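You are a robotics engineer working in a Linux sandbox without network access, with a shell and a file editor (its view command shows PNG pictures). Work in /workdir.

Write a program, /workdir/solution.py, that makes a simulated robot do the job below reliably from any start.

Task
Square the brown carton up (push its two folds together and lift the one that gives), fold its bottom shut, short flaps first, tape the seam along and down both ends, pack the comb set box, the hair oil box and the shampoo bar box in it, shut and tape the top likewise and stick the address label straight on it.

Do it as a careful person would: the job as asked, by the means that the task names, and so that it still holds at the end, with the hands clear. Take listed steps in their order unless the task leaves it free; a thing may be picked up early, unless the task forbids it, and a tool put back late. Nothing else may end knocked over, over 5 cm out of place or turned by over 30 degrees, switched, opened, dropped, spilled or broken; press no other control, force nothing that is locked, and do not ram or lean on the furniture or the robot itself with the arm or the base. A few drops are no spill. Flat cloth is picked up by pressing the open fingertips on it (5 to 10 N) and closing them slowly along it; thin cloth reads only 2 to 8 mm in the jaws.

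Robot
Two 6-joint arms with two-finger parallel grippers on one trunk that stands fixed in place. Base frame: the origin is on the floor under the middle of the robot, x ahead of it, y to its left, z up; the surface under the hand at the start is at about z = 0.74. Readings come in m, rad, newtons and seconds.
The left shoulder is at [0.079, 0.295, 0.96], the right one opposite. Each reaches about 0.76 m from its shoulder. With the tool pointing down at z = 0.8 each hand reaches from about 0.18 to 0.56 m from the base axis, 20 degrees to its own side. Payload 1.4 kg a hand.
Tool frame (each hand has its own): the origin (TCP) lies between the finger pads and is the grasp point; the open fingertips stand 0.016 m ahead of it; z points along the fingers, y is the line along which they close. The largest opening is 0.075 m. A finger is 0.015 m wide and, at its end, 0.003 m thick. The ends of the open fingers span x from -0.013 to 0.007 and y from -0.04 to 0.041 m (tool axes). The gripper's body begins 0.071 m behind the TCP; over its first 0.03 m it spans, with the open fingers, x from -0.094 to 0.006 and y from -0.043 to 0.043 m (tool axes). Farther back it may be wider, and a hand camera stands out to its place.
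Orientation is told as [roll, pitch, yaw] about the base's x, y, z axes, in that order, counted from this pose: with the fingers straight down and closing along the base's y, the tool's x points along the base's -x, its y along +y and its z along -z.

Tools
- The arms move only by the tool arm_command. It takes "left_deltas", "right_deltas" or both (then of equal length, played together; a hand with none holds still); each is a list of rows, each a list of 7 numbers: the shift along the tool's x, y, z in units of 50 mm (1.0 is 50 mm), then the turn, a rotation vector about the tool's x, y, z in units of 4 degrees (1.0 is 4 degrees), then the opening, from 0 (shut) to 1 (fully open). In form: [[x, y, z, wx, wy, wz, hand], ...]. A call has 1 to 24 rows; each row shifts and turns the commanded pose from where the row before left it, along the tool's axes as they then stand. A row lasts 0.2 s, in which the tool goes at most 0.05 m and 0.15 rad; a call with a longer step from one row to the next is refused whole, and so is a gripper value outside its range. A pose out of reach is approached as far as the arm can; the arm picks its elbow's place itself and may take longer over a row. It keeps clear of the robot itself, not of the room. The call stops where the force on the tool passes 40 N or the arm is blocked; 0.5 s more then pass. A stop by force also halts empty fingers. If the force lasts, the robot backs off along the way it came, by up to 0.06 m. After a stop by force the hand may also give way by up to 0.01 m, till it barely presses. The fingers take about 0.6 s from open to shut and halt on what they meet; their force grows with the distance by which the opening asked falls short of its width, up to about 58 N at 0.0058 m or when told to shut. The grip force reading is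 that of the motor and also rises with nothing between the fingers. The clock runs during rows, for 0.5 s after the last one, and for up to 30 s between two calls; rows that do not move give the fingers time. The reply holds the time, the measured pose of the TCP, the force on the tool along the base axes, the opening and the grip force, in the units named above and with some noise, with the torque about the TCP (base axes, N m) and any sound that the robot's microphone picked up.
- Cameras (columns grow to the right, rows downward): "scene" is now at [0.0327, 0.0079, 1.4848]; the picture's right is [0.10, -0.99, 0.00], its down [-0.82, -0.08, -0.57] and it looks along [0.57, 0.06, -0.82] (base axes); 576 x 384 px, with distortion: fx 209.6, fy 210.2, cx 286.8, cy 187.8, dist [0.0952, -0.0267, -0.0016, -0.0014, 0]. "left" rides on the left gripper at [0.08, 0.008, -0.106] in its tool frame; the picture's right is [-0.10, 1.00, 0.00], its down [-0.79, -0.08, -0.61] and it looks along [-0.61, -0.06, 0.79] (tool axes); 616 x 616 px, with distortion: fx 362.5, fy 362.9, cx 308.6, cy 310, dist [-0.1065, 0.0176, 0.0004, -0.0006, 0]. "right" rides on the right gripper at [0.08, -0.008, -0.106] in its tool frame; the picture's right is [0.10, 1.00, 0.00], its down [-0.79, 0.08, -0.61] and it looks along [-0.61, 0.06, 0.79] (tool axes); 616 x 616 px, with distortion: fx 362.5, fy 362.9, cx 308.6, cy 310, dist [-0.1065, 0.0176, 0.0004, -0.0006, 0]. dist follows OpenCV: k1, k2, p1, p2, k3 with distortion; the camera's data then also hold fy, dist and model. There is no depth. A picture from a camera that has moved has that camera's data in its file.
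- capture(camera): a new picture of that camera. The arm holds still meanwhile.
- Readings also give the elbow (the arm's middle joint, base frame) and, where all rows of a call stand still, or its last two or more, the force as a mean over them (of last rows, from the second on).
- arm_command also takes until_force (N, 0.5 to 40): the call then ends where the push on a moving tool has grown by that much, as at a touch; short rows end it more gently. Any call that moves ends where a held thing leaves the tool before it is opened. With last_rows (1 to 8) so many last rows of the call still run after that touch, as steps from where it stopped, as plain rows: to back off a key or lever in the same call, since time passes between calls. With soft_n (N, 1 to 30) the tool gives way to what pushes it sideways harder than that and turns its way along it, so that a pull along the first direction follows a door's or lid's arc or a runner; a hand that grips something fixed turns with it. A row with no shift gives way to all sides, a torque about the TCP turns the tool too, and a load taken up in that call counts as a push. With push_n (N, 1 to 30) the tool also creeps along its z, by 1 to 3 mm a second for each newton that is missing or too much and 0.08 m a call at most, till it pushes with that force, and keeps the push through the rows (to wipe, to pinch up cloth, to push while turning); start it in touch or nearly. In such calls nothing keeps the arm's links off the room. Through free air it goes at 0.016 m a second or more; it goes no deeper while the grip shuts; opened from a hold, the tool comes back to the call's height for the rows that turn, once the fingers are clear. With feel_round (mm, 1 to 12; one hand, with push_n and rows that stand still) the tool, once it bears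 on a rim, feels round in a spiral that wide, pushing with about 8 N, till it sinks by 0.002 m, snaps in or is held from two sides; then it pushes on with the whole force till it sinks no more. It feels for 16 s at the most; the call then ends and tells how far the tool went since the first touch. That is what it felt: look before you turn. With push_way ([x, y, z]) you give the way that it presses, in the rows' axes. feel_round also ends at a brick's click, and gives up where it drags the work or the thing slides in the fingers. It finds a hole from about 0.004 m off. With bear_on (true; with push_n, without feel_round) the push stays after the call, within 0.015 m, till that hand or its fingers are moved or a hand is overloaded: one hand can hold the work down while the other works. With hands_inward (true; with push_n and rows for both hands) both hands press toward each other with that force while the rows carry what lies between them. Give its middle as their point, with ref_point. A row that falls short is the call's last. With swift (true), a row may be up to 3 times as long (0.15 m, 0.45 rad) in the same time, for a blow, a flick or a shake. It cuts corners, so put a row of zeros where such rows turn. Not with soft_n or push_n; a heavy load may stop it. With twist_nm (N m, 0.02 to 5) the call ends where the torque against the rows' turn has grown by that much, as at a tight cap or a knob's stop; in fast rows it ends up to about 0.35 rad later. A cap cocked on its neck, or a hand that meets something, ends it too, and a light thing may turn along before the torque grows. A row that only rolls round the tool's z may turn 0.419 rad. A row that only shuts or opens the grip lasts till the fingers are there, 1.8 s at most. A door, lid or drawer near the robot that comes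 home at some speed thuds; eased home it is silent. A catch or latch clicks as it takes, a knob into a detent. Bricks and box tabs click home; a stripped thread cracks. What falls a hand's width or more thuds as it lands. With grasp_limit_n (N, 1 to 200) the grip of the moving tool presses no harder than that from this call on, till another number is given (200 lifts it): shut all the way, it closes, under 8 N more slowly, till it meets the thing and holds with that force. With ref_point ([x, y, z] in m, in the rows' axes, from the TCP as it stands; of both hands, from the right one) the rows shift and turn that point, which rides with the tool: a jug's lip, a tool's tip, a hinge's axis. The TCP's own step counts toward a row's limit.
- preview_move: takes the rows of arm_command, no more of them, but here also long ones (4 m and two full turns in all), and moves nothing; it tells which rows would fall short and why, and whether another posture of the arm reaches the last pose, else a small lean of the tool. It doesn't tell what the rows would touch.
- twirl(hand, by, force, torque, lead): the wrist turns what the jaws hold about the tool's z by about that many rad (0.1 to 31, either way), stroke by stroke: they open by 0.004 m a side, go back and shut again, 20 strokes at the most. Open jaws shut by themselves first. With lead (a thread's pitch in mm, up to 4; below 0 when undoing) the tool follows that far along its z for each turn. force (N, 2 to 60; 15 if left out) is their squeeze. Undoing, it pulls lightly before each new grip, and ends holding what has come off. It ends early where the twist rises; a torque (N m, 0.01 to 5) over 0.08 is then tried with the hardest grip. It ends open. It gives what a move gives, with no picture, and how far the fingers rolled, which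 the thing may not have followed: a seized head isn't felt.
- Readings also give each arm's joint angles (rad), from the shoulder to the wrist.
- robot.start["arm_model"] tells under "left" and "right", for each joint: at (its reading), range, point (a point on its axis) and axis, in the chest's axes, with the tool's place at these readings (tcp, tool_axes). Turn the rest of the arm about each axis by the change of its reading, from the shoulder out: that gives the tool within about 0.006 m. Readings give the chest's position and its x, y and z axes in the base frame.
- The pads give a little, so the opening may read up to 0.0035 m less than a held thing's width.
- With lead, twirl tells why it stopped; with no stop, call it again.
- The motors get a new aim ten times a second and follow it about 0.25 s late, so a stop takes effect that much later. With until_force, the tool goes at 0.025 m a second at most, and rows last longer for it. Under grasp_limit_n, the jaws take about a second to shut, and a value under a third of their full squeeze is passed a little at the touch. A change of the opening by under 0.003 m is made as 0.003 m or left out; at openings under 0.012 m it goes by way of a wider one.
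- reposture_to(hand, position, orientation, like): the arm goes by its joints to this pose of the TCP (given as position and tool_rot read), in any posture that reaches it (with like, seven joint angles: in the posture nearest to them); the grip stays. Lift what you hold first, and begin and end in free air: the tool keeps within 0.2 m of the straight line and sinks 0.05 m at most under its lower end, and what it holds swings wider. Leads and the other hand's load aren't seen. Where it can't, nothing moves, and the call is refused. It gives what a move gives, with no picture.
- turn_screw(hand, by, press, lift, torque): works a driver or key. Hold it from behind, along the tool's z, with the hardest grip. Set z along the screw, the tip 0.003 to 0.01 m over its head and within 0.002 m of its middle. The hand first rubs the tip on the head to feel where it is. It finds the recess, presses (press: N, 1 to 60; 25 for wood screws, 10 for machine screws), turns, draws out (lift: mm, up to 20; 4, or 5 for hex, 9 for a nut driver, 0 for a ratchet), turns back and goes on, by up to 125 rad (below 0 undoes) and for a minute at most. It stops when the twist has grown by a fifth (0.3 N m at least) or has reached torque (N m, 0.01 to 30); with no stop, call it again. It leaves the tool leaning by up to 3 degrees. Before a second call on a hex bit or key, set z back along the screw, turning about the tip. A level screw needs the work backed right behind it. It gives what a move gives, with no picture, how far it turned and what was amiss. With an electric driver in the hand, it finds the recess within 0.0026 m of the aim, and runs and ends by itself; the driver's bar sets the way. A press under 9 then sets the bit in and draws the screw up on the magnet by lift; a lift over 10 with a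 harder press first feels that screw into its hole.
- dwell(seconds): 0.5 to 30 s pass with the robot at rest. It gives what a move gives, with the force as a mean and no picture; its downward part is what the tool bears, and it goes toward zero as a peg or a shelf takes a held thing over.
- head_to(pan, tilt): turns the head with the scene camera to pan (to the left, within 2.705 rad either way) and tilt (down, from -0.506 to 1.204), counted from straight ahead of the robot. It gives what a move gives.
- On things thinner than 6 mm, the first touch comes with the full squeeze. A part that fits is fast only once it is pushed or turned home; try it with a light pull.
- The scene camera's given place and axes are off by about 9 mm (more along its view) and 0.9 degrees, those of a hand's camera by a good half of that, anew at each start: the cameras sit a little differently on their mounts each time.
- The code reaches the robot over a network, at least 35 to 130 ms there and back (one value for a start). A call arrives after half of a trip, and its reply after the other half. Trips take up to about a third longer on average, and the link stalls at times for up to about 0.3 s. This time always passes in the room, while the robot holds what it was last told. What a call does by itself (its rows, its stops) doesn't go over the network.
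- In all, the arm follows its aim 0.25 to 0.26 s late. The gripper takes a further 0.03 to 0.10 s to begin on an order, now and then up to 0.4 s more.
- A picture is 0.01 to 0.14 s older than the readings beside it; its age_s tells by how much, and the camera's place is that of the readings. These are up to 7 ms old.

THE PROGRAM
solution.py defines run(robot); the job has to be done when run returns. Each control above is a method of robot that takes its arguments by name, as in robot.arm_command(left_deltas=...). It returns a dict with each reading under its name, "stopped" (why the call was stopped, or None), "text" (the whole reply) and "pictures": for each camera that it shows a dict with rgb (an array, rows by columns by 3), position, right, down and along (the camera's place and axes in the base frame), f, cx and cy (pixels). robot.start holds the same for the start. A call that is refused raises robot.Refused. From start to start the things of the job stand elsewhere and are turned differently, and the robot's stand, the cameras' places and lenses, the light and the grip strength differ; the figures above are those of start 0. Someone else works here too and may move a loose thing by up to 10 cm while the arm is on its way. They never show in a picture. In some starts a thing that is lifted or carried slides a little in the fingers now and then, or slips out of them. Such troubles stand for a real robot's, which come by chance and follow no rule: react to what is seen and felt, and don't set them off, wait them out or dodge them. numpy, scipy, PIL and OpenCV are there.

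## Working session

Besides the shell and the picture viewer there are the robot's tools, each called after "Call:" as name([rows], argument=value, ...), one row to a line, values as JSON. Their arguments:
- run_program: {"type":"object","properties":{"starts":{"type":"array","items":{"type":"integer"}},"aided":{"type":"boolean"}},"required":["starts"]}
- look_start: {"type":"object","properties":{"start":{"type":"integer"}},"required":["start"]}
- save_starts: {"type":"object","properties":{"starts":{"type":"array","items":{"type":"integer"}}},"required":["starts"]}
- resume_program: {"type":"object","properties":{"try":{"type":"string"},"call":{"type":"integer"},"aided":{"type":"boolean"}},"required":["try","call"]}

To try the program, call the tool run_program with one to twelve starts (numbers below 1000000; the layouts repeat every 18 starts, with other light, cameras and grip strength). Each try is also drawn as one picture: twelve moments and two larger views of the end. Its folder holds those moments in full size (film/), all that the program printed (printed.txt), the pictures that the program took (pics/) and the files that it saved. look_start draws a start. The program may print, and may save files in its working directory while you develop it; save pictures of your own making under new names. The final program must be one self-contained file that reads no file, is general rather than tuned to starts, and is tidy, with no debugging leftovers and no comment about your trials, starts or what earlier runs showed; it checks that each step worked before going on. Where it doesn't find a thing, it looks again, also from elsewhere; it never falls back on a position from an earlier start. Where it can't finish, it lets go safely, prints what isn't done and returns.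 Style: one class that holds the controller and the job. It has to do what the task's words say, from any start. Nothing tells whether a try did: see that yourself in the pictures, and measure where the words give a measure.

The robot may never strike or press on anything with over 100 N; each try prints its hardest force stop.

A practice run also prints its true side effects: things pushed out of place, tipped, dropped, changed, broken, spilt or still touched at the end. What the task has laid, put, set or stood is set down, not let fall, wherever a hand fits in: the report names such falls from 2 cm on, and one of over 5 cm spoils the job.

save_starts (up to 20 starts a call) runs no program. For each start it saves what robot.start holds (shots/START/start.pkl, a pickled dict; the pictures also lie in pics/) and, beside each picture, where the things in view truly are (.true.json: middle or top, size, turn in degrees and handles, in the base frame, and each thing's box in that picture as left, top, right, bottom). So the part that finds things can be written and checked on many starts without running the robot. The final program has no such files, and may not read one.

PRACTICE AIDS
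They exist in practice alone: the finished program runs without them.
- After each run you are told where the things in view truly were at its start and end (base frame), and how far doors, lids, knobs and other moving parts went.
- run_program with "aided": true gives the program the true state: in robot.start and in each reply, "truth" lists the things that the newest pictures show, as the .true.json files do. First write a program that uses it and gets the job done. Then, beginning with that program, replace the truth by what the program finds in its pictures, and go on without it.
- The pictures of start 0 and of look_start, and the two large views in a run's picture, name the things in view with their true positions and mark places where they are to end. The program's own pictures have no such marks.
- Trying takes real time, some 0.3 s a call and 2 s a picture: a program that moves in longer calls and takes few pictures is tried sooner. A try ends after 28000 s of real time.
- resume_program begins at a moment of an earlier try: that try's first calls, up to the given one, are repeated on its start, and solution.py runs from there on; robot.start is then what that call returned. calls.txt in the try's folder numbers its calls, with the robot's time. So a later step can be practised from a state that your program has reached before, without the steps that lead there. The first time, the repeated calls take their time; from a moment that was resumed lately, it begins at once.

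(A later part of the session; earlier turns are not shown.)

```bash
cd /workdir && cat src/00_head.py src/10_motion.py src/15_travel.py
```

```text
"""Square up, fold, tape, pack and label a brown carton with two arms.

The robot first calibrates its arms and cameras against each other. It knows each thing as a set of boxes, whose
outline it fits to the pictures. Every step is rehearsed on that model, to choose where and how it can be done.
"""
import contextlib
import copy
import functools
import itertools
import re

import cv2
import numpy as np
from scipy.ndimage import binary_dilation, binary_fill_holes
from scipy.sparse import coo_matrix
from scipy.sparse.csgraph import connected_components
from scipy.spatial.transform import Rotation

X, Y, Z = np.eye(3)
CORNERS = np.array(list(itertools.product((-0.5, 0.5), repeat=3)))
TABLE = 0.74
MAP, CELL = ((-0.15, 1.0), (-0.85, 0.85)), 0.004

# The robot.
HANDS = ("left", "right")
CAMERAS = HANDS + ("scene",)
SIDE = {"left": 1.0, "right": -1.0}
TOOL_DOWN = np.diag([-1.0, 1.0, -1.0])
FULL_OPENING = 0.075
TIP = np.array([-0.002, 0.0, 0.016])
JOINT_LOW = np.array([-2.583, -1.536, 0.035, -1.536, 0.035, -2.059])
JOINT_HIGH = np.array([3.019, 2.059, 3.054, 1.536, 3.107, 2.059])
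JOINT_FLEX = np.array([0, 0.0012, 0, 0.0075, 0.016, 0.016])
JOINT_STIFFNESS = np.array([80.0, 80.0, 80.0, 10.0, 10.0, 10.0])
JOINT_FRICTION = np.array([0.004, 0.010, 0.010, 0.007, 0.007, 0.006])
TRUNK = ((-.07, 0, .828), (.46, .86, .076))

# Balls (x, y, z, radius) that fill the arm: a finger, from its pad; the hand, in the tool's frame; the wrist motor.
FINGER_BALLS = np.array([(-.002, .003, .011, .005), (-.008, .007, -.008, .008), (-.030, .007, -.016, .007),
                         (-.006, .011, -.032, .012), (-.055, .012, -.038, .011), (-.005, .014, -.058, .015),
                         (-.045, .014, -.060, .016), (-.080, .014, -.060, .016)])
HAND_BALLS = np.array([(-.062, 0, -.104, .038), (-.026, 0, -.104, .038), (-.044, 0, -.125, .036),
                       (-.044, 0, -.170, .034), (.035, 0, -.122, .012), (.083, 0, -.118, .021)])
WRIST_BALLS = np.array([(.045, 0, .031), (.080, 0, .033), (.050, .045, .032)])

# How far the true robot may differ from its readings: joint offsets, arm base, camera shift and camera turn.
ARM_SPREAD = [0.01, 0.012, 0.015, 0.04, 0.03, 0.04] + [0.015] * 3 + [0.004, 0.004, 0.008] + [0.006] * 3
ERROR_SPREAD = np.array(ARM_SPREAD * 2 + [0.007, 0.007, 0.012] + [0.01] * 3)

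# Joint angles (degrees, the same for both arms) that show the table from all sides, high above the things on it.
REST = (0, -17, 103, 79, 90, 0)
SURVEY = ((12, -36, 154, 27, 67, 59), (-13, -39, 124, 66, 40, 66), (14, 2, 118, 36, 86, 109),
          (30, -13, 88, 72, 75, 79), (23, 24, 95, 54, 87, 64), (42, -8, 117, 60, 106, 30),
          (25, 25, 88, 62, 88, 1), (39, -6, 146, -12, 101, -86), (6, 11, 108, 44, 76, -60),
          (22, 25, 87, 64, 89, -87), (17, 13, 86, 51, 77, -90), (20, -24, 97, 72, 95, -67))

# Places of the left wrist (the right one's are mirrored) from which the hands watch the work.
LOOKOUTS = ((0.22, 0.32, 1.2), (0.33, 0.22, 1.27), (0.30, 0.36, 1.12))

# Colours as (log red/green, log blue/green), counted from the table's.
COLOURS = {"table": [(0, 0)], "grey": [(-.05, .17)], "brown": [(.165, -.16)], "pink": [(.2, .21)],
           "orange": [(.29, -.42), (.37, -.7), (.42, -1.0)], "yellow": [(.12, -.55), (.19, -.9), (.26, -1.3)],
           "teal": [(-.35, .15), (-.8, .17)], "red": [(.7, .05), (1.1, .03)]}
LOOKS = {"carton": ("brown",), "comb set box": ("teal",), "hair oil box": ("orange",), "shampoo bar box": ("pink",),
         "label": ("white",), "gun": ("red", "pink")}

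# The things. The carton's length lies along its seam; its flaps count near, left, far, right.
LENGTH, WIDTH, HEIGHT, FLAP, BOARD = 0.240, 0.170, 0.101, 0.0845, 0.004
ANGLES = {"corner": 6, "near": 7, "left": 8, "far": 9, "right": 10}
BOXES = {"comb set box": (.048, .150, .026), "hair oil box": (.042, .125, .040), "shampoo bar box": (.054, .078, .032)}
LABEL = (.114, .076, .001)
FEEDER = ((.026, 0, -.0378), (.118, .120, .0745))
HUB, ROLLER, HANDLE, GRIP = np.array([(.039, .009, .0555), (.142, -.053, .029), (-.085, -.018, .0325), (-.06, -.018, .022)])
GUN_BALLS = np.array([(x, y, z, .013) for x, y in ((.142, -.053), (.125, -.03)) for z in (.012, .042)]
                     + [(.038 + .03 * np.cos(a), .008 + .03 * np.sin(a), .027, .028) for a in np.arange(6) * np.pi / 3]
                     + [(x, -.018, .029, .016) for x in (-.05, -.08, -.11, -.14)])
ON_TABLE = np.array([.01, .01, 0, 0, 0, 5])
LEAFLET = (.420, .285, 18)
GUN_WEIGHT, GUN_CENTRE = 4.2, np.array([.03, -.005, .027])

# The job. A crease springs back to a part of the angle at which it was held; boxes go to the far wall (1), the near
# wall (-1) or between the two; the fingertips reach so deep below a box's top.
SPRING, CLAMP, TAPING_GRIP = 0.675, 5.0, (180, -15)
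WALL = {"comb set box": 1, "hair oil box": -1, "shampoo bar box": 0}
DEPTH = {"comb set box": 0.017, "hair oil box": 0.017, "shampoo bar box": 0.012}
MOST_STRAIN, TRIES = 8.0, 5
STANDING = ("upside down", "upright")
STATIONS = {"squaring": (0.47, -0.04, 0), "upside down": (0.42, -0.06, 12),
            "taping": (0.415, -0.075, 48), "turning": (0.41, -0.05, 5), "packing": (0.42, -0.04, 5),
            "upright": (0.45, -0.135, 6), "gun": (0.38, -0.53, 45)}
CHANGING = ("aim", "opening", "push", "load", "carried", "working_point", "held", "grasp", "things", "stance", "touched",
            "gun_home")


def unit(v):
    v = np.asarray(v, float)
    return v / np.linalg.norm(v)


def rot(axis, degrees):
    return cv2.Rodrigues(unit(axis) * np.radians(degrees))[0]


def pose(position=(0, 0, 0), rotation=np.eye(3)):
    frame = np.eye(4)
    frame[:3, :3] = rotation
    frame[:3, 3] = position
    return frame


def on_table(x, y, yaw):
    return pose((x, y, TABLE), rot(Z, yaw))


def yaw_of(frame):
    return np.degrees(np.arctan2(frame[1, 0], frame[0, 0]))


def wrapped(degrees, period=360):
    return (degrees + period / 2) % period - period / 2


def inverse(frame):
    return pose(-frame[:3, :3].T @ frame[:3, 3], frame[:3, :3].T)


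def apply(frame, points):
    return np.asarray(points, float) @ frame[:3, :3].T + frame[:3, 3]


def shifted(frame, shift):
    return pose(frame[:3, 3] + np.asarray(shift, float), frame[:3, :3])


def turn_between(a, b):
    """Rotation vector, in the axes of frame a, that turns it into frame b."""
    return Rotation.from_matrix(a[:3, :3].T @ b[:3, :3]).as_rotvec()


def blend(a, b, t):
    return pose(a[:3, 3] + t * (b[:3, 3] - a[:3, 3]), a[:3, :3] @ cv2.Rodrigues(turn_between(a, b) * t)[0])


def tool_axes(fingers, camera_side):
    """Tool rotation with z along `fingers` and x (the camera's side) towards `camera_side`."""
    z = unit(fingers)
    x = unit(np.asarray(camera_side, float) - z * np.dot(z, camera_side))
    return np.column_stack([x, np.cross(z, x), z])


def down(yaw=0.0, lean=0.0):
    """Fingers down, turned by yaw, their tips leaning away from the camera's side by lean (degrees)."""
    return rot(Z, yaw) @ rot(Y, -lean) @ TOOL_DOWN


def tip_at(point, rotation):
    """Tool pose that puts the fingertips at a point."""
    return pose(np.asarray(point, float) - rotation @ TIP, rotation)


def touch(frame, point, rotation, force=(0, 0, 0), finger=0):
    """Waypoint with the fingertips at a point of a frame, exerting a force; finger ±1 means one open finger's tip."""
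    return frame @ tip_at(point, rotation) @ pose(-0.0385 * finger * Y), frame[:3, :3] @ force


def solids(boxes):
    """Frames and sizes of a list of boxes, as two arrays."""
    return np.array([b[0] for b in boxes]).reshape(-1, 4, 4), np.array([b[1] for b in boxes], float).reshape(-1, 3)


def distances(points, frames, sizes):
    """Distance of each point from each box (negative inside)."""
    beyond = np.abs(np.einsum("mji,nmj->nmi", frames[:, :3, :3], points[:, None] - frames[:, :3, 3])) - sizes / 2
    return np.linalg.norm(np.maximum(beyond, 0), axis=2) + np.minimum(beyond.max(axis=2), 0)


def first_hit(origin, lines, frames, sizes):
    """How far each line runs from its origin before it meets one of the boxes."""
    start = np.einsum("mji,...mj->...mi", frames[:, :3, :3], origin[..., None, :] - frames[:, :3, 3])
    along = (lines @ frames[:, :3, :3]).transpose(1, 0, 2) + 1e-12
    a, b = (-sizes / 2 - start) / along, (sizes / 2 - start) / along
    enter, leave = np.minimum(a, b).max(2), np.maximum(a, b).min(2)
    return np.where((enter <= leave) & (enter > 0), enter, np.inf).min(1, initial=np.inf)


def edge_points(sizes, step):
    """Points along the edges of boxes: the box of each, its place in that box and the edge's direction."""
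    found = []
    for index, size in enumerate(sizes):
        for axis in np.flatnonzero(size > 0.008):
            count = int(size[axis] / step) + 1
            grid = [(np.arange(count) + 0.5) / count - 0.5 if i == axis else (-0.5, 0.5) for i in range(3)]
            found += [(index, *(size * p), axis) for p in itertools.product(*grid)]
    found = np.array(found)
    return found[:, 0].astype(int), found[:, 1:4], np.eye(3)[found[:, 4].astype(int)]


def placed(frames, points):
    """Each point moved by its own frame."""
    return np.einsum("nij,nj->ni", frames[:, :3, :3], points) + frames[:, :3, 3]


def newton_step(residuals, x, nudge=1e-4):
    """One Gauss-Newton step towards the least squares of a function."""
    here = residuals(x)
    slopes = np.column_stack([(residuals(x + nudge * e) - here) / nudge for e in np.eye(len(x))])
    return -np.linalg.solve(slopes.T @ slopes, slopes.T @ here)


def minimise(cost, start, low, high, enough=-np.inf, finest=0.03):
    """Pattern search within bounds; cost(x, best) may give up as soon as it is past the best so far."""
    chance, x, best, stride = np.random.default_rng(0), start, cost(start, np.inf), 0.32
    while stride > finest and best > enough:
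        before, axes = best, np.eye(len(x))
        for way in np.vstack([axes, -axes, chance.normal(size=(2 * len(x), len(x))) / 2]):
            trial = np.clip(x + stride * (high - low) * way, low, high)
            value = cost(trial, best) if best > enough and np.any(trial != x) else best
            if value < best:
                x, best = trial, value
        if before - best < 0.02 * abs(before) + 0.01:
            stride /= 2
    return x, best


class Failed(Exception):
    """A step of the job could not be done."""


class CartonPacker:
    def __init__(self, robot):
        self.robot = robot
        self.state = robot.start
        self.chest = np.array(self.state["chest position"], float)
        self.command = {h: self.reading(h) for h in HANDS}
        self.aim = dict(self.command)
        self.opening = {h: self.width(h) for h in HANDS}
        self.push = {h: np.zeros(3) for h in HANDS}
        self.drag = {h: np.zeros(6) for h in HANDS}
        self.errors = self.split_errors(np.zeros(len(ERROR_SPREAD)))
        self.mount = {h: inverse(self.command[h]) @ self.given_frame(self.state["pictures"][h]) for h in HANDS}
        self.table_colour = {}
        self.working_point = {h: TIP for h in HANDS}
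        self.load = {h: (0.0, TIP) for h in HANDS}
        self.carried = {h: np.zeros((0, 4)) for h in HANDS}
        self.things = {}
        self.colours = dict(LOOKS)
        self.fixtures = {}
        self.table_corner = None
        self.stance = "lying"
        self.held = {h: None for h in HANDS}
        self.grasp = {h: np.eye(4) for h in HANDS}
        self.gun_home = None
        self.sounds, self.lost = "", None
        self.creased = set()
        self.last_seen = {}
        self.leeway, self.astray = 0.012, set()
        self.touched = ()
        self.rehearsing = False
        self.strains, self.tolerated = {}, np.inf

    # ------------------------------------------------------------------ kinematics

    def reading(self, hand):
        turn = Rotation.from_euler("xyz", self.state[hand + "_tool_rot"]).as_matrix()
        return pose(self.state[hand + "_position"], turn @ TOOL_DOWN)

    def force(self, hand):
        return np.array(self.state[hand + "_contact_force"], float)

    def width(self, hand):
        return self.state[hand + "_gripper_width"]

    def links(self, hand, q):
        """Tool pose for joint angles, with a point and the axis of every joint."""
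        side = SIDE[hand]
        offsets = ((0.06, 0.3 * side, 0), (0.02, 0, 0), (0, 0, 0.264), (-0.06, 0, 0.245), (0, 0, -0.074), (0, 0, 0))
        local_axes = (-side * Z, Y, Y, Y, side * X, side * Z)
        point, turn, points, axes = self.chest, np.eye(3), [], []
        for offset, axis, angle in zip(offsets, local_axes, q - (0, 0, 0, np.pi, np.pi / 2, 0)):
            point = point + turn @ offset
            points.append(point)
            axes.append(turn @ axis)
            turn = turn @ cv2.Rodrigues(axis * angle)[0]
        turn = turn @ TOOL_DOWN
        return pose(point + turn @ (0.044, 0, 0.1663), turn), np.array(points), np.array(axes)

    def joints_for(self, hand, frame):
        """Joint angles for a tool pose and their least distance from a limit (negative: out of reach)."""
        side = SIDE[hand]
        wrist = apply(frame, (-0.044, 0, -0.1663)) - self.chest - (0.06, 0.3 * side, 0)
        azimuth = np.arctan2(wrist[1], wrist[0])
        c, s = np.cos(azimuth), np.sin(azimuth)
        m = np.array([[c, s, 0], [-s, c, 0], [0, 0, 1]]) @ frame[:3, :3] @ TOOL_DOWN
        pitch = np.pi + np.arctan2(m[0, 2], m[2, 2])
        if pitch > 1.7 * np.pi:
            pitch -= 2 * np.pi
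        sway = -np.arcsin(np.clip(m[1, 2], -1, 1))
        roll = np.arctan2(m[1, 0], m[1, 1])
        out = np.hypot(wrist[0], wrist[1]) - 0.02 - 0.074 * np.sin(pitch)
        up = wrist[2] - 0.074 * np.cos(pitch)
        upper, fore = 0.264, np.hypot(0.245, 0.06)
        cosine = (out ** 2 + up ** 2 - upper ** 2 - fore ** 2) / (2 * upper * fore)
        bend = np.arccos(np.clip(cosine, -1, 1))
        shoulder = np.arctan2(out, up) - np.arctan2(fore * np.sin(bend), upper + fore * np.cos(bend))
        elbow = bend + np.arctan2(0.06, 0.245)
        q = np.array([-side * azimuth, shoulder, elbow, pitch - shoulder - elbow, np.pi / 2 + side * sway, side * roll])
        margin = min(np.min(q - JOINT_LOW), np.min(JOINT_HIGH - q), 4 * (0.985 - cosine))
        return q, margin

    def torques(self, hand, q, *loads):
        """Joint torques from forces, each given with its point of attack in the tool's frame."""
        frame, points, axes = self.links(hand, q)
        return np.sum(axes * sum(np.cross(apply(frame, at) - points, force) for force, at in loads), axis=1)

    def sag(self, hand, q):
        """How far the weight of the hand and its load bends each joint beyond its reading."""
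        weight, centre = self.load[hand]
        return JOINT_FLEX * self.torques(hand, q, (-11.0 * Z, (-0.04, 0, -0.13)), (-weight * Z, centre))

    def true_pose(self, hand, q, errors=None):
        errors = self.errors[hand] if errors is None else errors
        return shifted(self.links(hand, q + errors[:6] + self.sag(hand, q))[0], errors[6:9])

    def motor_angles(self, hand, frame):
        """Joint readings at which the tool truly has this pose."""
        q = self.joints_for(hand, shifted(frame, -self.errors[hand][6:9]))[0]
        return q - self.errors[hand][:6] - self.sag(hand, q)

    def tool(self, hand):
        return self.true_pose(hand, self.joints_for(hand, self.reading(hand))[0])

    def reach(self, hand, frames):
        """The least margin to the joints' limits over these tool poses."""
        worst = np.inf
        for frame in frames:
            q, margin = self.joints_for(hand, shifted(frame, -self.errors[hand][6:9]))
            q = q - self.errors[hand][:6]
            worst = min(worst, margin, np.min(q - JOINT_LOW), np.min(JOINT_HIGH - q))
        return worst

    def balls(self, hand, frame, opening, loaded=True):
        """Centres and radii of balls that fill an arm, from the fingertips to the upper arm."""
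        q = self.joints_for(hand, frame)[0]
        _, points, axes = self.links(hand, q)
        finger = FINGER_BALLS + (0, max(opening, BOXES.get(self.held[hand], (0,))[0]) / 2, 0, 0)
        on_tool = np.vstack([finger, finger * (1, -1, 1, 1), HAND_BALLS] + [self.carried[hand]] * loaded)
        shoulder, elbow, fore, wrist = points[1:5]
        motor = wrist + np.outer(WRIST_BALLS[:, 0], SIDE[hand] * axes[4]) + np.outer(WRIST_BALLS[:, 1], unit(fore - wrist))
        arm = np.vstack([np.linspace(fore, elbow, 6), np.linspace(elbow, shoulder, 6)[1:4]])
        radii = np.r_[on_tool[:, 3], WRIST_BALLS[:, 2], .042, .032, .03, .032, .04, .045, .04, .04, .04]
        return np.vstack([apply(frame, on_tool[:, :3]), motor, arm]), radii

    def body_gap(self, hand, frame, arm):
        """Spare room between an arm's balls and the trunk, the head's column and the arm's own foot.

        The robot also minds that room itself, at the pose that it takes itself to have.
        """
        def gap(centres, radii):
            trunk = distances(centres, *solids([(pose(TRUNK[0]), TRUNK[1])]))[:, 0]
            column = np.hypot(centres[:, 0] + 0.04, centres[:, 1]) - 0.025
            from_foot = centres - (0.06, 0.3 * SIDE[hand], 0.965)
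            foot = np.linalg.norm(np.c_[from_foot[:, :2], np.maximum(from_foot[:, 2], 0)], axis=1) - 0.055
            return np.min((np.minimum.reduce([trunk, column, foot]) - radii)[:-8])

        if gap(*arm) > 0.06:
            return gap(*arm) - self.leeway
        centres, radii = self.balls(hand, self.commanded(hand, frame), self.opening[hand], False)
        return min(gap(*arm), gap(centres, radii + self.leeway - 0.009 * (np.arange(len(radii)) < 2 * len(FINGER_BALLS))))

    @staticmethod
    def gap_between(one, other):
        return np.min(np.linalg.norm(one[0][:, None] - other[0], axis=2) - one[1][:, None] - other[1])

    # ------------------------------------------------------------------ motion

    def call(self, name, **arguments):
        if self.rehearsing:
            return self.state
        try:
            reply = getattr(self.robot, name)(**arguments)
        except self.robot.Refused as refusal:
            raise Failed(f"the robot refused a call ({refusal})") from None
        self.sounds += "".join(line for line in reply["text"].splitlines() if line.startswith("heard"))
        if "time_s" in reply:
            self.state = reply
        return reply

    def check(self, condition, complaint):
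        if not (condition or self.rehearsing):
            raise Failed(complaint)

    def wait(self, seconds):
        self.call("dwell", seconds=seconds)

    def grip(self, hand, opening, force=200):
        """Work the fingers alone, and wait till they are there."""
        self.opening[hand] = opening
        self.call("arm_command", **{hand + "_deltas": [[0] * 6 + [opening / FULL_OPENING]]}, grasp_limit_n=force)

    def both(self, path, speed=1.0):
        """Move both hands, each along the path that a function gives for its side."""
        self.move(path(SIDE["left"]), path(SIDE["right"]), speed)

    def move(self, left=None, right=None, speed=1.0):
        """Lead the hands through waypoints.

        A waypoint is a tool pose, an opening (m), a force for the fingertips to exert (N), or a tuple of these.
        """
        paths = {h: p if isinstance(p, list) else [p] for h, p in zip(HANDS, (left, right)) if p is not None}
        rows = {h: [] for h in paths}
        at = {h: (self.opening[h], self.push[h], self.aim[h]) for h in paths}
        for i in range(max(map(len, paths.values()))):
            goals, count = {h: list(at[h]) for h in paths}, 1
            for h, path in paths.items():
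                entry = path[min(i, len(path) - 1)]
                for part in entry if isinstance(entry, tuple) else (entry,):
                    goals[h][np.ndim(part)] = part
                size = max(np.linalg.norm(goals[h][2][:3, 3] - at[h][2][:3, 3]) / 0.035,
                           np.linalg.norm(turn_between(at[h][2], goals[h][2])) / 0.11)
                size += np.linalg.norm(goals[h][1] - at[h][1]) / 6
                count = max(count, int(np.ceil(size / (2.5 if self.rehearsing else speed) - 1e-6)))
            for h in paths:
                for t in np.arange(1, count + 1) / count:
                    rows[h].append((goals[h][0], at[h][1] + t * (goals[h][1] - at[h][1]), blend(at[h][2], goals[h][2], t)))
            at = goals
        (self.judge if self.rehearsing else self.play)(rows)

    def play(self, rows):
        """Send rows of (opening, force, pose)."""
        for first in range(0, len(next(iter(rows.values()))), 24):
            deltas, sent = {h + "_deltas": [] for h in rows}, {h: [] for h in rows}
            for h, listed in rows.items():
                before = self.motor_angles(h, self.aim[h])
                for self.opening[h], self.push[h], self.aim[h] in listed[first:first + 24]:
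                    q = self.motor_angles(h, self.aim[h])
                    self.drag[h] = np.clip(self.drag[h] + 2 * (q - before), -JOINT_FRICTION, JOINT_FRICTION)
                    deltas[h + "_deltas"].append(self.row(h, q))
                    sent[h].append((self.opening[h], self.push[h], self.command[h]))
                    before = q
            self.send(deltas, sent)

    def send(self, deltas, sent=None):
        """Make a call of rows. Where it is cut short, work out from what was sent how the robot is now commanded."""
        reply = self.call("arm_command", **deltas)
        why = reply["stopped"] or "".join(re.findall(".*out of reach.*", reply["text"]))
        if not why:
            return
        row = re.search(r"row (\d+)", why)
        for h in sent if sent and row else ():
            self.opening[h], self.push[h], self.command[h] = sent[h][min(int(row[1]), len(sent[h])) - 1]
        for h in HANDS:
            if reply["stopped"]:
                self.command[h], self.push[h], self.astray = self.reading(h), np.zeros(3), set()
            elif f"{h} hand" in why:
                self.command[h] = self.links(h, self.pushing(h, self.joints_for(h, self.reading(h))[0]))[0]
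                self.astray.add(h)
            if reply["stopped"] or h + "_deltas" in deltas:
                self.aim[h], self.drag[h] = self.tool(h), np.zeros(6)
        self.leeway += 0.002 * ("would meet" in why)
        raise Failed(f"the arms were stopped ({why.split(';')[0]})")

    def pushing(self, hand, q):
        """The joint angles to command, for the soft joints to bear the load and exert the force at these."""
        weight, centre = self.load[hand]
        return q + self.torques(hand, q, (self.push[hand], self.working_point[hand]), (weight * Z, centre)) / JOINT_STIFFNESS

    def row(self, hand, q):
        """The row that commands these joint readings, with allowance for friction and for the force to exert."""
        q = self.pushing(hand, q) + self.drag[hand]
        frame = self.links(hand, np.clip(q, JOINT_LOW + 0.002, JOINT_HIGH - 0.002))[0]
        shift = apply(inverse(self.command[hand]), frame[:3, 3])
        turn = turn_between(self.command[hand], frame)
        part = 1 / max(1.0, np.linalg.norm(shift) / 0.049, np.linalg.norm(turn) / 0.148)
        self.command[hand] = blend(self.command[hand], frame, part)
        opening = np.clip(self.opening[hand] / FULL_OPENING, 0, 1)
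        return [float(v) for v in (*(part * shift / 0.05), *(part * np.degrees(turn) / 4), opening)]

    def commanded(self, hand, frame):
        """The pose that the robot takes itself to be told, for the tool to have this one."""
        return self.links(hand, self.pushing(hand, self.motor_angles(hand, frame)))[0]

    def follow(self, hand, path, slack, complaint, speed=1.0):
        """Lead a hand through waypoints, as long as it keeps up with them."""
        for waypoint in path:
            self.move(**{hand: waypoint}, speed=speed)
            self.check(np.linalg.norm(self.miss(hand)) < slack, complaint)

    def miss(self, hand):
        """Where the working point is, counted from where it is meant to be."""
        if self.rehearsing:
            return np.zeros(3)
        return apply(self.tool(hand), self.working_point[hand]) - apply(self.aim[hand], self.working_point[hand])

    def settle(self, *hands, tolerance=0.0012):
        """In free air, take up what the joints' friction has left of the last motion."""
        for _ in range(4):
            off = [h for h in hands if np.linalg.norm(self.miss(h)) > tolerance]
            if not off:
                return
            deltas = {}
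            for h in off:
                wanted = self.motor_angles(h, self.aim[h])
                lag = wanted - self.joints_for(h, self.reading(h))[0]
                self.drag[h] = np.clip(self.drag[h] + lag, -JOINT_FRICTION - 0.03, JOINT_FRICTION + 0.03)
                deltas[h + "_deltas"] = [self.row(h, wanted)]
            self.send(deltas)


    # ------------------------------------------------------------------ ways through free air

    def by_joints(self, hand, start, end):
        """Tool poses on the way that turns every joint evenly, from one set of angles to another."""
        count = int(np.abs(start - end).max() / 0.095) + 1
        return (self.true_pose(hand, start + (end - start) * t) for t in np.arange(1, count + 1) / count)

    def way(self, hand, goal, opening):
        """Joint angles that lead to a goal clear of everything known, or None. A tree of ways grows from each end."""
        other, boxes, ends = HANDS[hand == "left"], self.surroundings(), (self.aim[hand], goal)
        other = self.balls(other, self.aim[other], self.opening[other])

        def gaps(frame):
            centres, radii = self.balls(hand, frame, opening)
            return np.r_[self.gap_between((centres, radii), other) - self.leeway, self.body_gap(hand, frame, (centres, radii)),
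                         np.min(distances(centres, *boxes) - radii[:, None], axis=0)]

        def clear(frame):
            needed = [gap + 0.1 * max(0.02, np.linalg.norm(frame[:3, 3] - end[:3, 3])) - 0.005 for gap, end in zip(tight, ends)]
            return np.all(gaps(frame) > np.minimum(np.minimum(*needed), 0.022))

        def free(start, end):
            return all(map(clear, self.by_joints(hand, start, end)))

        tight, chance = [gaps(end) for end in ends], np.random.default_rng(0)
        trees = [[[self.motor_angles(hand, end)]] for end in ends]
        for i in range(2500):
            branch = trees[i % 2][chance.integers(len(trees[i % 2]))]
            if i:
                stride = chance.choice((0.04, 0.1, 0.25))
                frame = self.true_pose(hand, branch[-1] + chance.normal(size=6) * stride * chance.integers(2))
                frame = shifted(frame, (chance.normal(size=3) + 0.7 * Z) * stride / 4)
                q = self.motor_angles(hand, frame)
                if self.reach(hand, [frame]) < 0.04 or not free(branch[-1], q):
                    continue
                branch = branch + [q]
                trees[i % 2].append(branch)
            facing = min(trees[1 - i % 2], key=lambda b: np.linalg.norm(b[-1] - branch[-1]))
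            if free(branch[-1], facing[-1]):
                stops = (branch + facing[::-1])[::-1 if i % 2 else 1]
                for k in range(len(stops) - 2, 0, -1):
                    if free(stops[k - 1], stops[k + 1]):
                        del stops[k]
                return stops
        return None

    def travel(self, hand, goal, opening=None):
        """Go to a pose through free air, with a short halt at each bend of the way."""
        opening = self.opening[hand] if opening is None else opening
        if self.rehearsing:
            return self.judge({hand: [(opening, 0 * Z, goal)]})
        for tries_left in (2, 1, 0):
            narrow = min(opening, self.opening[hand])
            stops = self.way(hand, goal, narrow)
            self.check(stops, f"the {hand} arm finds no free way")
            legs = [list(self.by_joints(hand, start, end)) for start, end in zip(stops, stops[1:])]
            path = [frame for leg in legs for frame in leg + leg[-1:]][:-2]
            try:
                return self.move(**{hand: [(frame, narrow, 0 * Z) for frame in path] + [(goal, opening, 0 * Z)]}, speed=1.25)
            except Failed:
                if self.state["stopped"] or not tries_left:
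                    raise

    def regain_command(self, hand):
        """A pose out of reach leaves the robot with a command that is not known; tell it the present one outright."""
        frame = self.command[hand]
        with contextlib.suppress(Failed):
            self.call("reposture_to", hand=hand, position=frame[:3, 3].tolist(), like=self.state[hand + "_joint angles"],
                      orientation=Rotation.from_matrix(frame[:3, :3] @ TOOL_DOWN).as_euler("xyz").tolist())
            self.astray.discard(hand)
```

```bash
cd /workdir && cat src/20_calib.py src/25_things.py src/30_survey.py
```

```text
    # ------------------------------------------------------------------ cameras

    @staticmethod
    def given_frame(picture):
        u, _, v = np.linalg.svd(np.column_stack([picture["right"], picture["down"], picture["along"]]))
        return pose(picture["position"], u @ v)

    def looks(self, *cameras):
        """Views from these cameras, once the arms have come to rest."""
        self.call("dwell", seconds=0.6)
        return [self.as_view(c, self.call("capture", camera=c)["pictures"][c]) for c in cameras]

    def as_view(self, camera, picture):
        """A picture without its distortion, with the camera's place and the arms' postures."""
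        lens = np.array([[picture["f"], 0, picture["cx"]], [0, picture.get("fy", picture["f"]), picture["cy"]], [0, 0, 1]])
        rgb = np.asarray(picture["rgb"], np.uint8)
        maps = cv2.initUndistortRectifyMap(lens, np.array(picture.get("dist", np.zeros(5)), float), None, lens,
                                           rgb.shape[1::-1], cv2.CV_32FC1)
        view = {"camera": camera, "lens": lens, "given": self.given_frame(picture),
                "rgb": cv2.remap(rgb, *maps, cv2.INTER_CUBIC),
                "valid": cv2.remap(np.ones(rgb.shape[:2], np.uint8), *maps, cv2.INTER_NEAREST),
                "arms": {h: (self.joints_for(h, self.reading(h))[0], self.width(h)) for h in HANDS}}
        if camera in HANDS:
            view["q"] = self.joints_for(camera, view["given"] @ inverse(self.mount[camera]))[0]
        view["frame"] = self.camera_frame(view, self.errors)
        return view

    def camera_frame(self, view, errors):
        camera, error = view["camera"], errors[view["camera"]]
        base = self.true_pose(camera, view["q"], error) @ self.mount[camera] if camera in HANDS else view["given"]
        return base @ pose(error[-6:-3], cv2.Rodrigues(error[-3:])[0])

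    @staticmethod
    def project(view, points, frame=None):
        """Pixels of points; those behind the camera come out far beside the picture."""
        local = apply(inverse(view["frame"] if frame is None else frame), points)
        return local[..., :2] / np.maximum(local[..., 2:], 1e-3) * np.diag(view["lens"])[:2] + view["lens"][:2, 2]

    @staticmethod
    def sight_lines(view, pixels):
        """Unit directions of pixels, in the camera's axes."""
        lines = np.column_stack([(pixels - view["lens"][:2, 2]) / np.diag(view["lens"])[:2], np.ones(len(pixels))])
        return lines / np.linalg.norm(lines, axis=1, keepdims=True)

    # ------------------------------------------------------------------ self-calibration

    @staticmethod
    def split_errors(scaled):
        return dict(zip(CAMERAS, np.split(scaled * ERROR_SPREAD, [15, 30])))

    def error_prior(self, scaled):
        """Residuals that keep the errors likely, and the hands about where they are read."""
        drift = []
        for h in HANDS:
            usual = pose((0.38, 0.17 * SIDE[h], 0.85), down())
            drift.append(self.true_pose(h, self.joints_for(h, usual)[0], self.split_errors(scaled)[h])[:3, 3] - usual[:3, 3])
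        return np.r_[scaled, np.ravel(drift) / 0.005]

    def adopt_errors(self, scaled, views):
        self.errors = self.split_errors(scaled)
        for view in views:
            view["frame"] = self.camera_frame(view, self.errors)
            view.pop("clear", None)
        for h in HANDS:
            self.aim[h] = self.true_pose(h, self.joints_for(h, self.command[h])[0] - self.drag[h])

    def tracks(self, views):
        """Features seen in three or more views: for each sighting its view, its feature and its sight line."""
        sift, equalise, lines, codes = cv2.SIFT_create(900, contrastThreshold=0.015), cv2.createCLAHE(3, (6, 6)), [], []
        for view in views:
            zoom = 2 if view["camera"] == "scene" else 1
            grey = equalise.apply(cv2.cvtColor(view["rgb"], cv2.COLOR_RGB2GRAY))
            keys, code = sift.detectAndCompute(cv2.resize(grey, None, fx=zoom, fy=zoom, interpolation=cv2.INTER_CUBIC), None)
            lines.append(self.sight_lines(view, (np.array([k.pt for k in keys]) + 0.25) / zoom - 0.5))
            codes.append(np.sqrt(code / code.sum(1, keepdims=True)))
        first, links = np.cumsum([0] + [len(c) for c in codes]), [np.zeros((0, 2), int)]
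        for i, j in itertools.combinations(range(len(views)), 2):
            likeness = codes[i] @ codes[j].T
            rows, best = np.arange(len(likeness)), likeness.argmax(1)
            top = likeness[rows, best]
            mutual = top >= likeness.max(0)[best]
            likeness[rows, best] = 0
            moved = np.linalg.norm(lines[i] - lines[j][best], axis=1) > 0.012
            rows = rows[mutual & moved & (1 - top < 0.64 * (1 - likeness.max(1)))]
            if len(rows) < 12:
                continue
            a, b = lines[i][rows], lines[j][best[rows]]
            inliers = cv2.findEssentialMat(a[:, :2] / a[:, 2:], b[:, :2] / b[:, 2:], np.eye(3), cv2.RANSAC, 0.99, 0.003, 200)[1]
            if inliers is not None and inliers.sum() >= 12:
                rows = rows[inliers[:, 0] > 0]
                links.append(np.column_stack([first[i] + rows, first[j] + best[rows]]))
        links = np.vstack(links)
        feature = connected_components(coo_matrix((np.ones(len(links)), links.T), (first[-1],) * 2), directed=False)[1]
        seen_in = np.repeat(np.arange(len(views)), np.diff(first))
        counts = np.zeros((feature.max() + 1, len(views)), int)
        np.add.at(counts, (feature, seen_in), 1)
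        keep = ((counts.max(1) == 1) & (counts.sum(1) >= 3))[feature]
        return seen_in[keep], np.unique(feature[keep], return_inverse=True)[1], np.vstack(lines)[keep]

    def calibrate(self, views):
        """Find the errors of joints, arm bases and cameras that make all views agree; returns the features' places."""
        seen_in, feature, lines = self.tracks(views)
        gather = coo_matrix((np.ones(len(feature)), (feature, np.arange(len(feature))))).tocsr()

        def misses(x, weights):
            errors = self.split_errors(x)
            frames = np.array([self.camera_frame(v, errors) for v in views])[seen_in]
            origins, along = frames[:, :3, 3], np.einsum("nij,nj->ni", frames[:, :3, :3], lines)
            across = (np.eye(3) - along[:, :, None] * along[:, None]) * weights[:, None, None] ** 2
            sums = (gather @ across.reshape(-1, 9)).reshape(-1, 3, 3) + 1e-12 * np.eye(3)
            points = np.linalg.solve(sums, (gather @ np.einsum("nij,nj->ni", across, origins))[..., None])[..., 0]
            ranges = np.linalg.norm(points[feature] - origins, axis=1)
            return (points[feature] - origins) / ranges[:, None] - along, ranges, points

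        def residuals(x):
            return np.r_[(misses(x, trust / ranges)[0] * trust[:, None]).ravel() / 0.004, self.error_prior(x)]

        scaled, trust, ranges = np.zeros(len(ERROR_SPREAD)), np.ones(len(lines)), np.ones(len(lines))
        for scale in (0.06, 0.03, 0.015, 0.008, 0.005, 0.003):
            for _ in range(3):
                angles, ranges, points = misses(scaled, trust / ranges)
                trust = 1 / (1 + np.sum(angles ** 2, 1) / scale ** 2) * np.where(ranges > 0.12, 1, 1e-3)
            scaled = scaled + newton_step(residuals, scaled)
        self.adopt_errors(scaled, views)
        return points[gather @ (trust > 0.5) >= 3]

    # ------------------------------------------------------------------ things

    # A thing's state is its position, its roll, pitch and yaw; the carton's goes on with the angle of its corners
    # and those of its four upper flaps. The carton's frame lies on the table, under the middle of what it rests on.

    @staticmethod
    def frame_of(state):
        return pose(state[:3], rot(Z, state[5]) @ rot(Y, state[4]) @ rot(X, state[3]))

    def place(self, name):
        return self.frame_of(self.things[name])

    def put(self, name, frame):
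        """Note a thing's new place."""
        angles = Rotation.from_matrix(frame[:3, :3]).as_euler("xyz", degrees=True)
        self.things[name] = np.r_[frame[:3, 3], angles, self.things[name][6:]]

    def bend(self, **angles):
        """Note new angles of the carton's corners and flaps."""
        self.things["carton"] = self.things["carton"].copy()
        for name, angle in angles.items():
            self.things["carton"][ANGLES[name]] = angle

    def angle(self, name):
        return self.things["carton"][ANGLES[name]]

    def rim(self, frame=None):
        """The frame in the middle of the standing carton's upper rim."""
        frame = self.place("carton") if frame is None else frame
        return frame @ pose((HEIGHT + (0.0025 if self.stance == "upright" else FLAP + 0.001)) * Z)

    def carton_parts(self, corner, flaps):
        across = WIDTH * (rot(Z, corner) @ -Y)
        corners = [sx * across / 2 + sy * LENGTH / 2 * Y for sx, sy in ((-1, -1), (-1, 1), (1, 1), (1, -1), (-1, -1))]
        middle = {"lying": pose((0, across[1] / 2, BOARD + across[0] / 2), rot(Y, -90)),
                  "upside down": pose((HEIGHT / 2 + 0.0015 + FLAP) * Z), "upright": pose((HEIGHT / 2 + 0.003) * Z),
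                  "on its side": pose((FLAP / 2 - 0.001, 0, 0.0865), rot(Y, -90))}[self.stance]
        parts = []
        for i, (a, b) in enumerate(zip(corners, corners[1:])):
            span, along = np.linalg.norm(b - a), unit(b - a)
            inward = np.cross(along, Z)
            wall = middle @ pose((a + b - inward * BOARD) / 2, np.column_stack([inward, along, Z]))
            hinge = HEIGHT / 2 + (0.0015, -0.0025)[i % 2]
            parts.append((wall, (0.003, span + BOARD, 2 * hinge)))
            parts.append((wall @ pose(hinge * Z, rot(Y, flaps[i])) @ pose(FLAP / 2 * Z), (0.003, span - BOARD, FLAP)))
            if self.stance in ("lying", "upside down"):
                parts.append((wall @ pose(-(hinge + FLAP / 2) * Z), (0.003, span - BOARD, FLAP)))
        return parts + [(middle @ pose(-HEIGHT / 2 * Z), (WIDTH, LENGTH, 0.003))] * (self.stance == "on its side")

    def parts(self, name, state=None, whole=False):
        """The boxes of a thing that have its colour; with `whole`, the others too."""
        state = self.things[name] if state is None else state
        if name == "carton":
            parts = self.carton_parts(state[6], state[7:])
        elif name == "gun":
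            across, thick = (.106, .054) if whole else (.0725, .001)
            parts = [(pose(HUB - thick / 2 * Z, rot(Z, a)), (across, across / 5, thick)) for a in np.arange(8) * 22.5]
            parts += [(pose(HANDLE), (.128, .019, .03))] + [(pose((.12, -.04, .027)), (.07, .05, .054))] * whole
        elif name == "label":
            parts = [(pose(), LABEL)]
        else:
            parts = [(pose(), BOXES[name])]
        frame = self.frame_of(state)
        return [(frame @ local, size) for local, size in parts]

    def obstacles(self, *left_out):
        """The boxes of everything known that no hand holds, by name."""
        return {n: [self.fixtures[n]] if n in self.fixtures else self.parts(n, whole=True)
                for n in [*self.fixtures, *self.things] if n not in (*left_out, *self.held.values())}

    def surroundings(self, *left_out):
        return solids(sum(self.obstacles(*left_out).values(), []))

    # ------------------------------------------------------------------ seeing

    @staticmethod
    def chroma(rgb):
        light = np.log(np.maximum(rgb.astype(np.float32), 0) + 4)
        return light[..., ::2] - light[..., 1:2]

    def balance(self, views):
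        """Find each camera's cast, from where greys, the table and the carton lie among its colours."""
        casts = np.stack(np.meshgrid(np.arange(-12, 25), np.arange(-36, -3), indexing="ij"), -1).reshape(-1, 2)
        for camera in CAMERAS:
            rgb = np.vstack([cv2.blur(v["rgb"], (3, 3))[::3, ::3].reshape(-1, 3) for v in views if v["camera"] == camera])
            counts = np.histogram2d(*self.chroma(rgb[rgb[:, 1] > 45]).T, 200, [(-1.005, 0.995)] * 2)[0]
            density = np.log(cv2.GaussianBlur(counts, (0, 0), 1.5) + 1)
            spots = [casts + 100 + np.round(np.array(COLOURS[c][0]) * 100).astype(int) for c in ("grey", "table", "brown")]
            self.table_colour[camera] = casts[np.argmax(sum(density[tuple(s.T)] for s in spots))] / 100

    def share(self, view, rgb, colours):
        """How much nearer (0 to 1) pixel values are to these colours than to any other."""
        if colours == ("white",):
            if "white" not in view:
                sample = view["rgb"][::4, ::4]
                table = sample[self.share(view, sample, ("table",)) > 0.7, 1]
                view["white"] = 0.75 * np.percentile(table, 70) if len(table) > 50 else 90
            return np.minimum(self.share(view, rgb, ("grey",)), np.clip(0.5 + 1.5 * (rgb[..., 1] / view["white"] - 1), 0, 1))
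        chroma = self.chroma(rgb) - self.table_colour[view["camera"]].astype(np.float32)
        if colours == ("brown",):
            # The carton's dark inside, lit by its own walls, is more strongly coloured.
            chroma *= np.clip(rgb[..., 1:2] / np.float32(42), 0.6, 1)
        nearest = [np.inf, np.inf]
        for colour, samples in COLOURS.items():
            for u, v in samples:
                distance = np.hypot(chroma[..., 0] - u, chroma[..., 1] - v)
                nearest[colour in colours] = np.minimum(nearest[colour in colours], distance)
        return nearest[0] / (nearest[0] + nearest[1])

    def clear_of_robot(self, view):
        """Mask of the pixels that the robot does not hide."""
        if "clear" not in view:
            rim = np.vstack([np.linspace(a, b, 20) for a, b in itertools.combinations(CORNERS[1::2], 2)])
            groups = [rim * TRUNK[1] + TRUNK[0]]
            for h, (q, width) in view["arms"].items():
                centres, radii = self.balls(h, self.true_pose(h, q), width, loaded=False)
                shells = centres[:, None] + (radii[:, None, None] + 0.002) * np.vstack([CORNERS * 1.3, np.eye(3), -np.eye(3)])
                members = [range(8), range(8, 16), range(16, 20), [18, 20, 21], [19, 22, 23, 24, 25],
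                           range(25, 31), range(30, 34)]
                if view["camera"] == h:
                    del members[3]
                groups += [shells[list(m)].reshape(-1, 3) for m in members]
            view["clear"] = view["valid"].copy()
            for points in groups:
                ahead = points[apply(inverse(view["frame"]), points)[:, 2] > 0.02]
                if len(ahead) > 2:
                    cv2.fillConvexPoly(view["clear"], cv2.convexHull(self.project(view, ahead).astype(np.int32)), 0)
        return view["clear"]

    def sample(self, view, pixels):
        """Values at a grid of pixels, and which of them show something besides the robot."""
        pixels = np.clip(pixels, -9, 2000).astype(np.float32)
        rgb = cv2.remap(view["rgb"].astype(np.float32), pixels, None, cv2.INTER_LINEAR)
        return rgb, cv2.remap(self.clear_of_robot(view), pixels, None, cv2.INTER_NEAREST) > 0

    @staticmethod
    def grid(xs, ys, height):
        return np.stack(np.meshgrid(np.arange(*xs, CELL), np.arange(*ys, CELL), height, indexing="ij"), -1)[:, :, 0]

    def patches(self, view, rgb, colours):
        """Where a picture shows these colours; print on white counts as white."""
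        mask = np.uint8(self.share(view, rgb, colours) > 0.5)
        return cv2.morphologyEx(mask, cv2.MORPH_CLOSE, np.ones((5, 5))) if colours == ("white",) else mask

    def top_view(self, views, colours, height):
        """A map of one height: from +1 where all views show these colours to -1 where none does."""
        grid = self.grid(*MAP, height)
        hits, seen = np.zeros((2,) + grid.shape[:2], np.float32)
        for view in views:
            rgb, clear = self.sample(view, self.project(view, grid))
            hits += clear * self.patches(view, rgb, colours)
            seen += clear
        return (2 * hits - seen) / (seen + 0.2)

    def best_match(self, evidence, template, turns):
        """Score, x, y and yaw at which a square template fits a map best."""
        best, middle = (-np.inf,), (len(template) - 1) / 2
        for yaw in turns:
            turn = cv2.getRotationMatrix2D((middle, middle), float(yaw), 1)
            score = cv2.filter2D(evidence, -1, cv2.warpAffine(template.astype(np.float32), turn, template.shape),
                                 borderType=cv2.BORDER_CONSTANT)
            i, j = np.unravel_index(score.argmax(), score.shape)
            best = max(best, (score[i, j] / np.abs(template).sum(), MAP[0][0] + i * CELL, MAP[1][0] + j * CELL, yaw))
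        return best

    def search(self, name, views, turns):
        """Move a thing's state to where its footprint best covers its colour, at any of these yaws."""
        state = self.things[name] * np.r_[0, 0, 1, 1, 1, 0, np.ones(len(self.things[name]) - 6)]
        frames, sizes = solids(self.parts(name, state))
        top = np.max(frames[:, 2, 3] + np.sum(np.abs(frames[:, 2, :3]) * sizes, 1) / 2)
        reach = (np.max(np.linalg.norm(frames[:, :2, 3], axis=1) + np.linalg.norm(sizes, axis=1) / 2) // CELL + 5) * CELL
        cells = self.grid((-reach, reach + CELL / 2), (-reach, reach + CELL / 2), 2.0)
        lines = unit((0.002, 0.002, -1)) * np.ones((cells[..., 0].size, 1))
        inside = binary_fill_holes(np.isfinite(first_hit(cells.reshape(-1, 3), lines, frames, sizes + 0.002)).reshape(cells.shape[:2]))
        template = 1.7 * inside - 0.7 * binary_dilation(inside, iterations=4)
        evidence = self.top_view(views, self.colours[name], top - 0.002)
        taken = distances(self.grid(*MAP, top).reshape(-1, 3), *self.surroundings(name, "table")).min(1, initial=1) < 0.004
        evidence[taken.reshape(evidence.shape)] = -0.3
        state[[0, 1, 5]] = self.best_match(evidence, template, turns)[1:]
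        self.things[name] = state

    def outline(self, view, name, radius, colours):
        """Seek a thing's outline within so many pixels of where it is expected.

        Returns how many points of it are in sight and, for those found, their part, place, normal and pixel.
        """
        frames, sizes = solids(self.parts(name))
        part, local, along = edge_points(sizes, 0.014 if name == "carton" else 0.008)
        origin, axes = view["frame"][:3, 3], view["frame"][:3, :3]
        points = placed(frames[part], local)
        pixels = self.project(view, points)
        tangent = self.project(view, placed(frames[part], local + 0.004 * along)) - pixels
        normals = tangent[:, ::-1] * (1, -1) / (np.linalg.norm(tangent, axis=1, keepdims=True) + 1e-9)
        covered = [np.isfinite(first_hit(origin, self.sight_lines(view, pixels + s * normals) @ axes.T, frames, sizes)) for s in (-0.3, 0.3)]
        normals[covered[1]] *= -1
        keep = np.flatnonzero((covered[0] != covered[1]) & (np.linalg.norm(tangent, axis=1) > 0.4)
                              & np.all((pixels > 0) & (pixels < view["rgb"].shape[1::-1]), axis=1))
        hidden = first_hit(origin, self.sight_lines(view, pixels[keep]) @ axes.T, *self.surroundings(name))
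        keep = keep[hidden > np.linalg.norm(points[keep] - origin, axis=1) - 0.012]
        if len(keep) == 0:
            return 0, keep, local[keep], normals[keep], pixels[keep]
        offsets = np.arange(-radius - 4, radius + 4.1, 0.5)
        rgb, clear = self.sample(view, pixels[keep, None] + offsets[:, None] * normals[keep, None])
        total = np.cumsum(np.clip(2 * self.share(view, cv2.blur(rgb, (2, 1)), colours) - 0.5, 0, 1), axis=1)
        drop = (2 * total[:, 8:-8] - total[:, :-16] - total[:, 16:]) / 8
        best = np.argmax(drop - 0.25 * (offsets[8:-8] / radius) ** 2, axis=1)
        rows = np.arange(len(keep))
        slope = np.sum((rgb[:, 2:] - rgb[:, :-2]) ** 2, axis=2)
        near = best[:, None] + 7 + np.arange(-3, 4)
        weights = slope[rows[:, None], near] ** 2 + 1e-9
        offset = np.sum(offsets[near + 1] * weights, axis=1) / weights.sum(1)
        in_sight = clear[:, 2 * radius:2 * radius + 17].all(1)
        found = clear[rows[:, None], best[:, None] + np.arange(17)].all(1) & (drop[rows, best] > 0.4)
        keep = keep[found]
        return in_sight.sum(), part[keep], local[keep], normals[keep], pixels[keep] + offset[found, None] * normals[keep]

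    def fit(self, spreads, views, radii=(12, 8, 4, 3), cameras=False):
        """Fit things to their outlines; `spreads` tells for each how far each number of its state may be off.

        With `cameras`, the robot's errors are fitted too. Returns for each thing the part of its outline that was
        found where it now belongs, and how many points that are.
        """
        prior = {n: self.things[n] for n in spreads}
        free = {n: np.flatnonzero(spreads[n]) for n in spreads}
        cuts = np.cumsum([len(f) for f in free.values()])
        x = np.r_[np.zeros(cuts[-1]), np.concatenate([self.errors[c] for c in CAMERAS]) / ERROR_SPREAD if cameras else []]

        def states(x):
            changed = {n: prior[n].copy() for n in spreads}
            for n, change in zip(spreads, np.split(x, cuts)):
                changed[n][free[n]] += change * np.array(spreads[n])[free[n]]
            return changed

        def misses(x):
            frames = {n: solids(self.parts(n, state))[0] for n, state in states(x).items()}
            errors = self.split_errors(x[cuts[-1]:]) if cameras else None
            eyes = [self.camera_frame(v, errors) if cameras else v["frame"] for v in views]
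            return np.concatenate([np.sum((self.project(views[i], placed(frames[n][part], local), eyes[i]) - pixels) * normals, 1)
                                   for i, n, _, part, local, normals, pixels in sights])

        def residuals(x):
            return np.r_[misses(x) * trust / 2, x[:cuts[-1]], self.error_prior(x[cuts[-1]:]) if cameras else []]

        for radius in radii:
            sights = [(i, n, *self.outline(v, n, radius, self.colours[n])) for i, v in enumerate(views) for n in spreads]
            for scale in (radius / 2, radius / 5):
                trust = 1 / np.sqrt(1 + (misses(x) / scale) ** 2) ** 1.5
                x = x + newton_step(residuals, x)
            self.things.update(states(x))
            if cameras:
                self.adopt_errors(x[cuts[-1]:], views)
        agree = np.abs(misses(x)) < 2
        owner = np.repeat([s[1] for s in sights], [len(s[3]) for s in sights])
        return {n: (agree[owner == n].sum() / (1 + sum(s[2] for s in sights if s[1] == n)), agree[owner == n].sum()) for n in spreads}

    # ------------------------------------------------------------------ the room

    def survey(self):
        """Look at the table from all sides, calibrate the robot on those views and find everything."""
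        views = []
        for angles in (REST,) + SURVEY + (REST,):
            self.move(**{h: [(f, FULL_OPENING) for f in self.by_joints(h, self.motor_angles(h, self.aim[h]), np.radians(angles))]
                         for h in HANDS}, speed=1.25)
            views += self.looks(*(CAMERAS if angles in (REST, SURVEY[1], SURVEY[4], SURVEY[8]) else HANDS))
        self.balance(views)
        self.calibrate(views)
        self.things["carton"] = np.r_[0, 0, TABLE, 0, 0, 0, 2, np.zeros(4)]
        self.search("carton", views, range(-88, 90, 4))
        for name, height in [("gun", 0), ("label", 0.075)] + [(n, size[2] / 2) for n, size in BOXES.items()]:
            self.things[name] = np.array([0, 0, TABLE + height, 0, 0, 0])
            self.search(name, views, self.things["carton"][5] + np.arange(-90, 270 if name == "gun" else 90, 5))
            self.rough_fit(name, views[::3])
        spreads = {n: np.r_[ON_TABLE, np.zeros(len(state) - 6)] for n, state in self.things.items()}
        self.fit(spreads, views, (8, 4))
        self.note_feeder()
        self.seen = self.fit(spreads, views, (6, 4, 3), cameras=True)
        self.note_feeder()
        self.map_room(views)
        self.last_seen = {name: (self.stance, state) for name, state in self.things.items()}
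        for name in [name for name, (agreement, _) in self.seen.items() if agreement < 0.55]:
            self.observe(name)
        self.note_feeder()

    def note_feeder(self):
        self.fixtures["feeder"] = self.place("label") @ pose(FEEDER[0]), FEEDER[1]

    def map_room(self, views):
        """Find the table's corner by the side wall, and the things that have to be left alone."""
        cells, heading = self.grid(*MAP, TABLE), self.things["carton"][5]
        frames, sizes = self.surroundings()
        taken = distances(cells.reshape(-1, 3), frames, sizes + (0, 0, 0.15)).min(1).reshape(cells.shape[:2]) < 0.015
        table = np.where(taken, 1, self.top_view(views, ("table",), TABLE)).astype(np.float32)
        table[(cells[..., 0] < 0.17) & (np.abs(cells[..., 1]) < 0.44)] = -0.5
        near, bins, best = np.linalg.norm(cells[..., :2], axis=2) < 0.8, np.arange(-1, 1, CELL), (-np.inf,)
        for yaw in np.arange(-25, 26) + np.round(heading):
            local = cells[near] @ rot(Z, yaw)
            sums = np.histogram2d(-local[:, 0], local[:, 1], bins, weights=table[near] - 0.1)[0].cumsum(0).cumsum(1)
            i, j = np.unravel_index(sums.argmax(), sums.shape)
            best = max(best, (sums[i, j], yaw, -bins[i + 1], bins[j + 1]))
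        self.table_corner = on_table(0, 0, best[1]) @ pose((*best[2:], 0))
        self.fixtures["table"] = self.table_corner @ pose((1, -1, -0.1)), (2.02, 2, 0.2)
        self.fixtures["wall"] = self.table_corner @ pose((0, 0.1, 0)), (4, 0.2, 2)

        width, length, lean = LEAFLET
        x, y, _ = np.moveaxis(self.grid(*[(-0.26, 0.261)] * 2, 0), 2, 0)
        sheet = (x > 0) & (x < 0.07) & (np.abs(y) < width / 2)
        template = 2.0 * sheet - ((x > -0.04) & (x < 0.07) & (np.abs(y) < width / 2 + 0.03))
        taken |= np.any(apply(inverse(self.table_corner), cells)[..., :2] * (1, -1) < (0.15, 0), axis=2)
        evidence = np.where(taken, 0, self.top_view(views, ("white",), TABLE) - table + 0.5).astype(np.float32) / 2
        self.leaflet = score, *foot = self.best_match(evidence, template, best[1] + np.arange(-30, 31, 2))
        if score > 0.2:
            self.fixtures["leaflet"] = on_table(*foot) @ pose(rotation=rot(Y, lean)) @ pose((0.04, 0, length / 2)), (0.09, width + 0.02, length)

        cloth = (self.top_view(views, ("yellow",), TABLE + 0.015) > 0).astype(np.uint8)
        for contour in cv2.findContours(cloth, cv2.RETR_EXTERNAL, cv2.CHAIN_APPROX_NONE)[0]:
            if cv2.contourArea(contour) * CELL ** 2 > 0.004:
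                centre, size, yaw = cv2.minAreaRect(cells[contour[:, 0, 1], contour[:, 0, 0], :2].astype(np.float32))
                self.fixtures[f"cloth {len(self.fixtures)}"] = on_table(*centre, yaw), (*size, 0.07)
```

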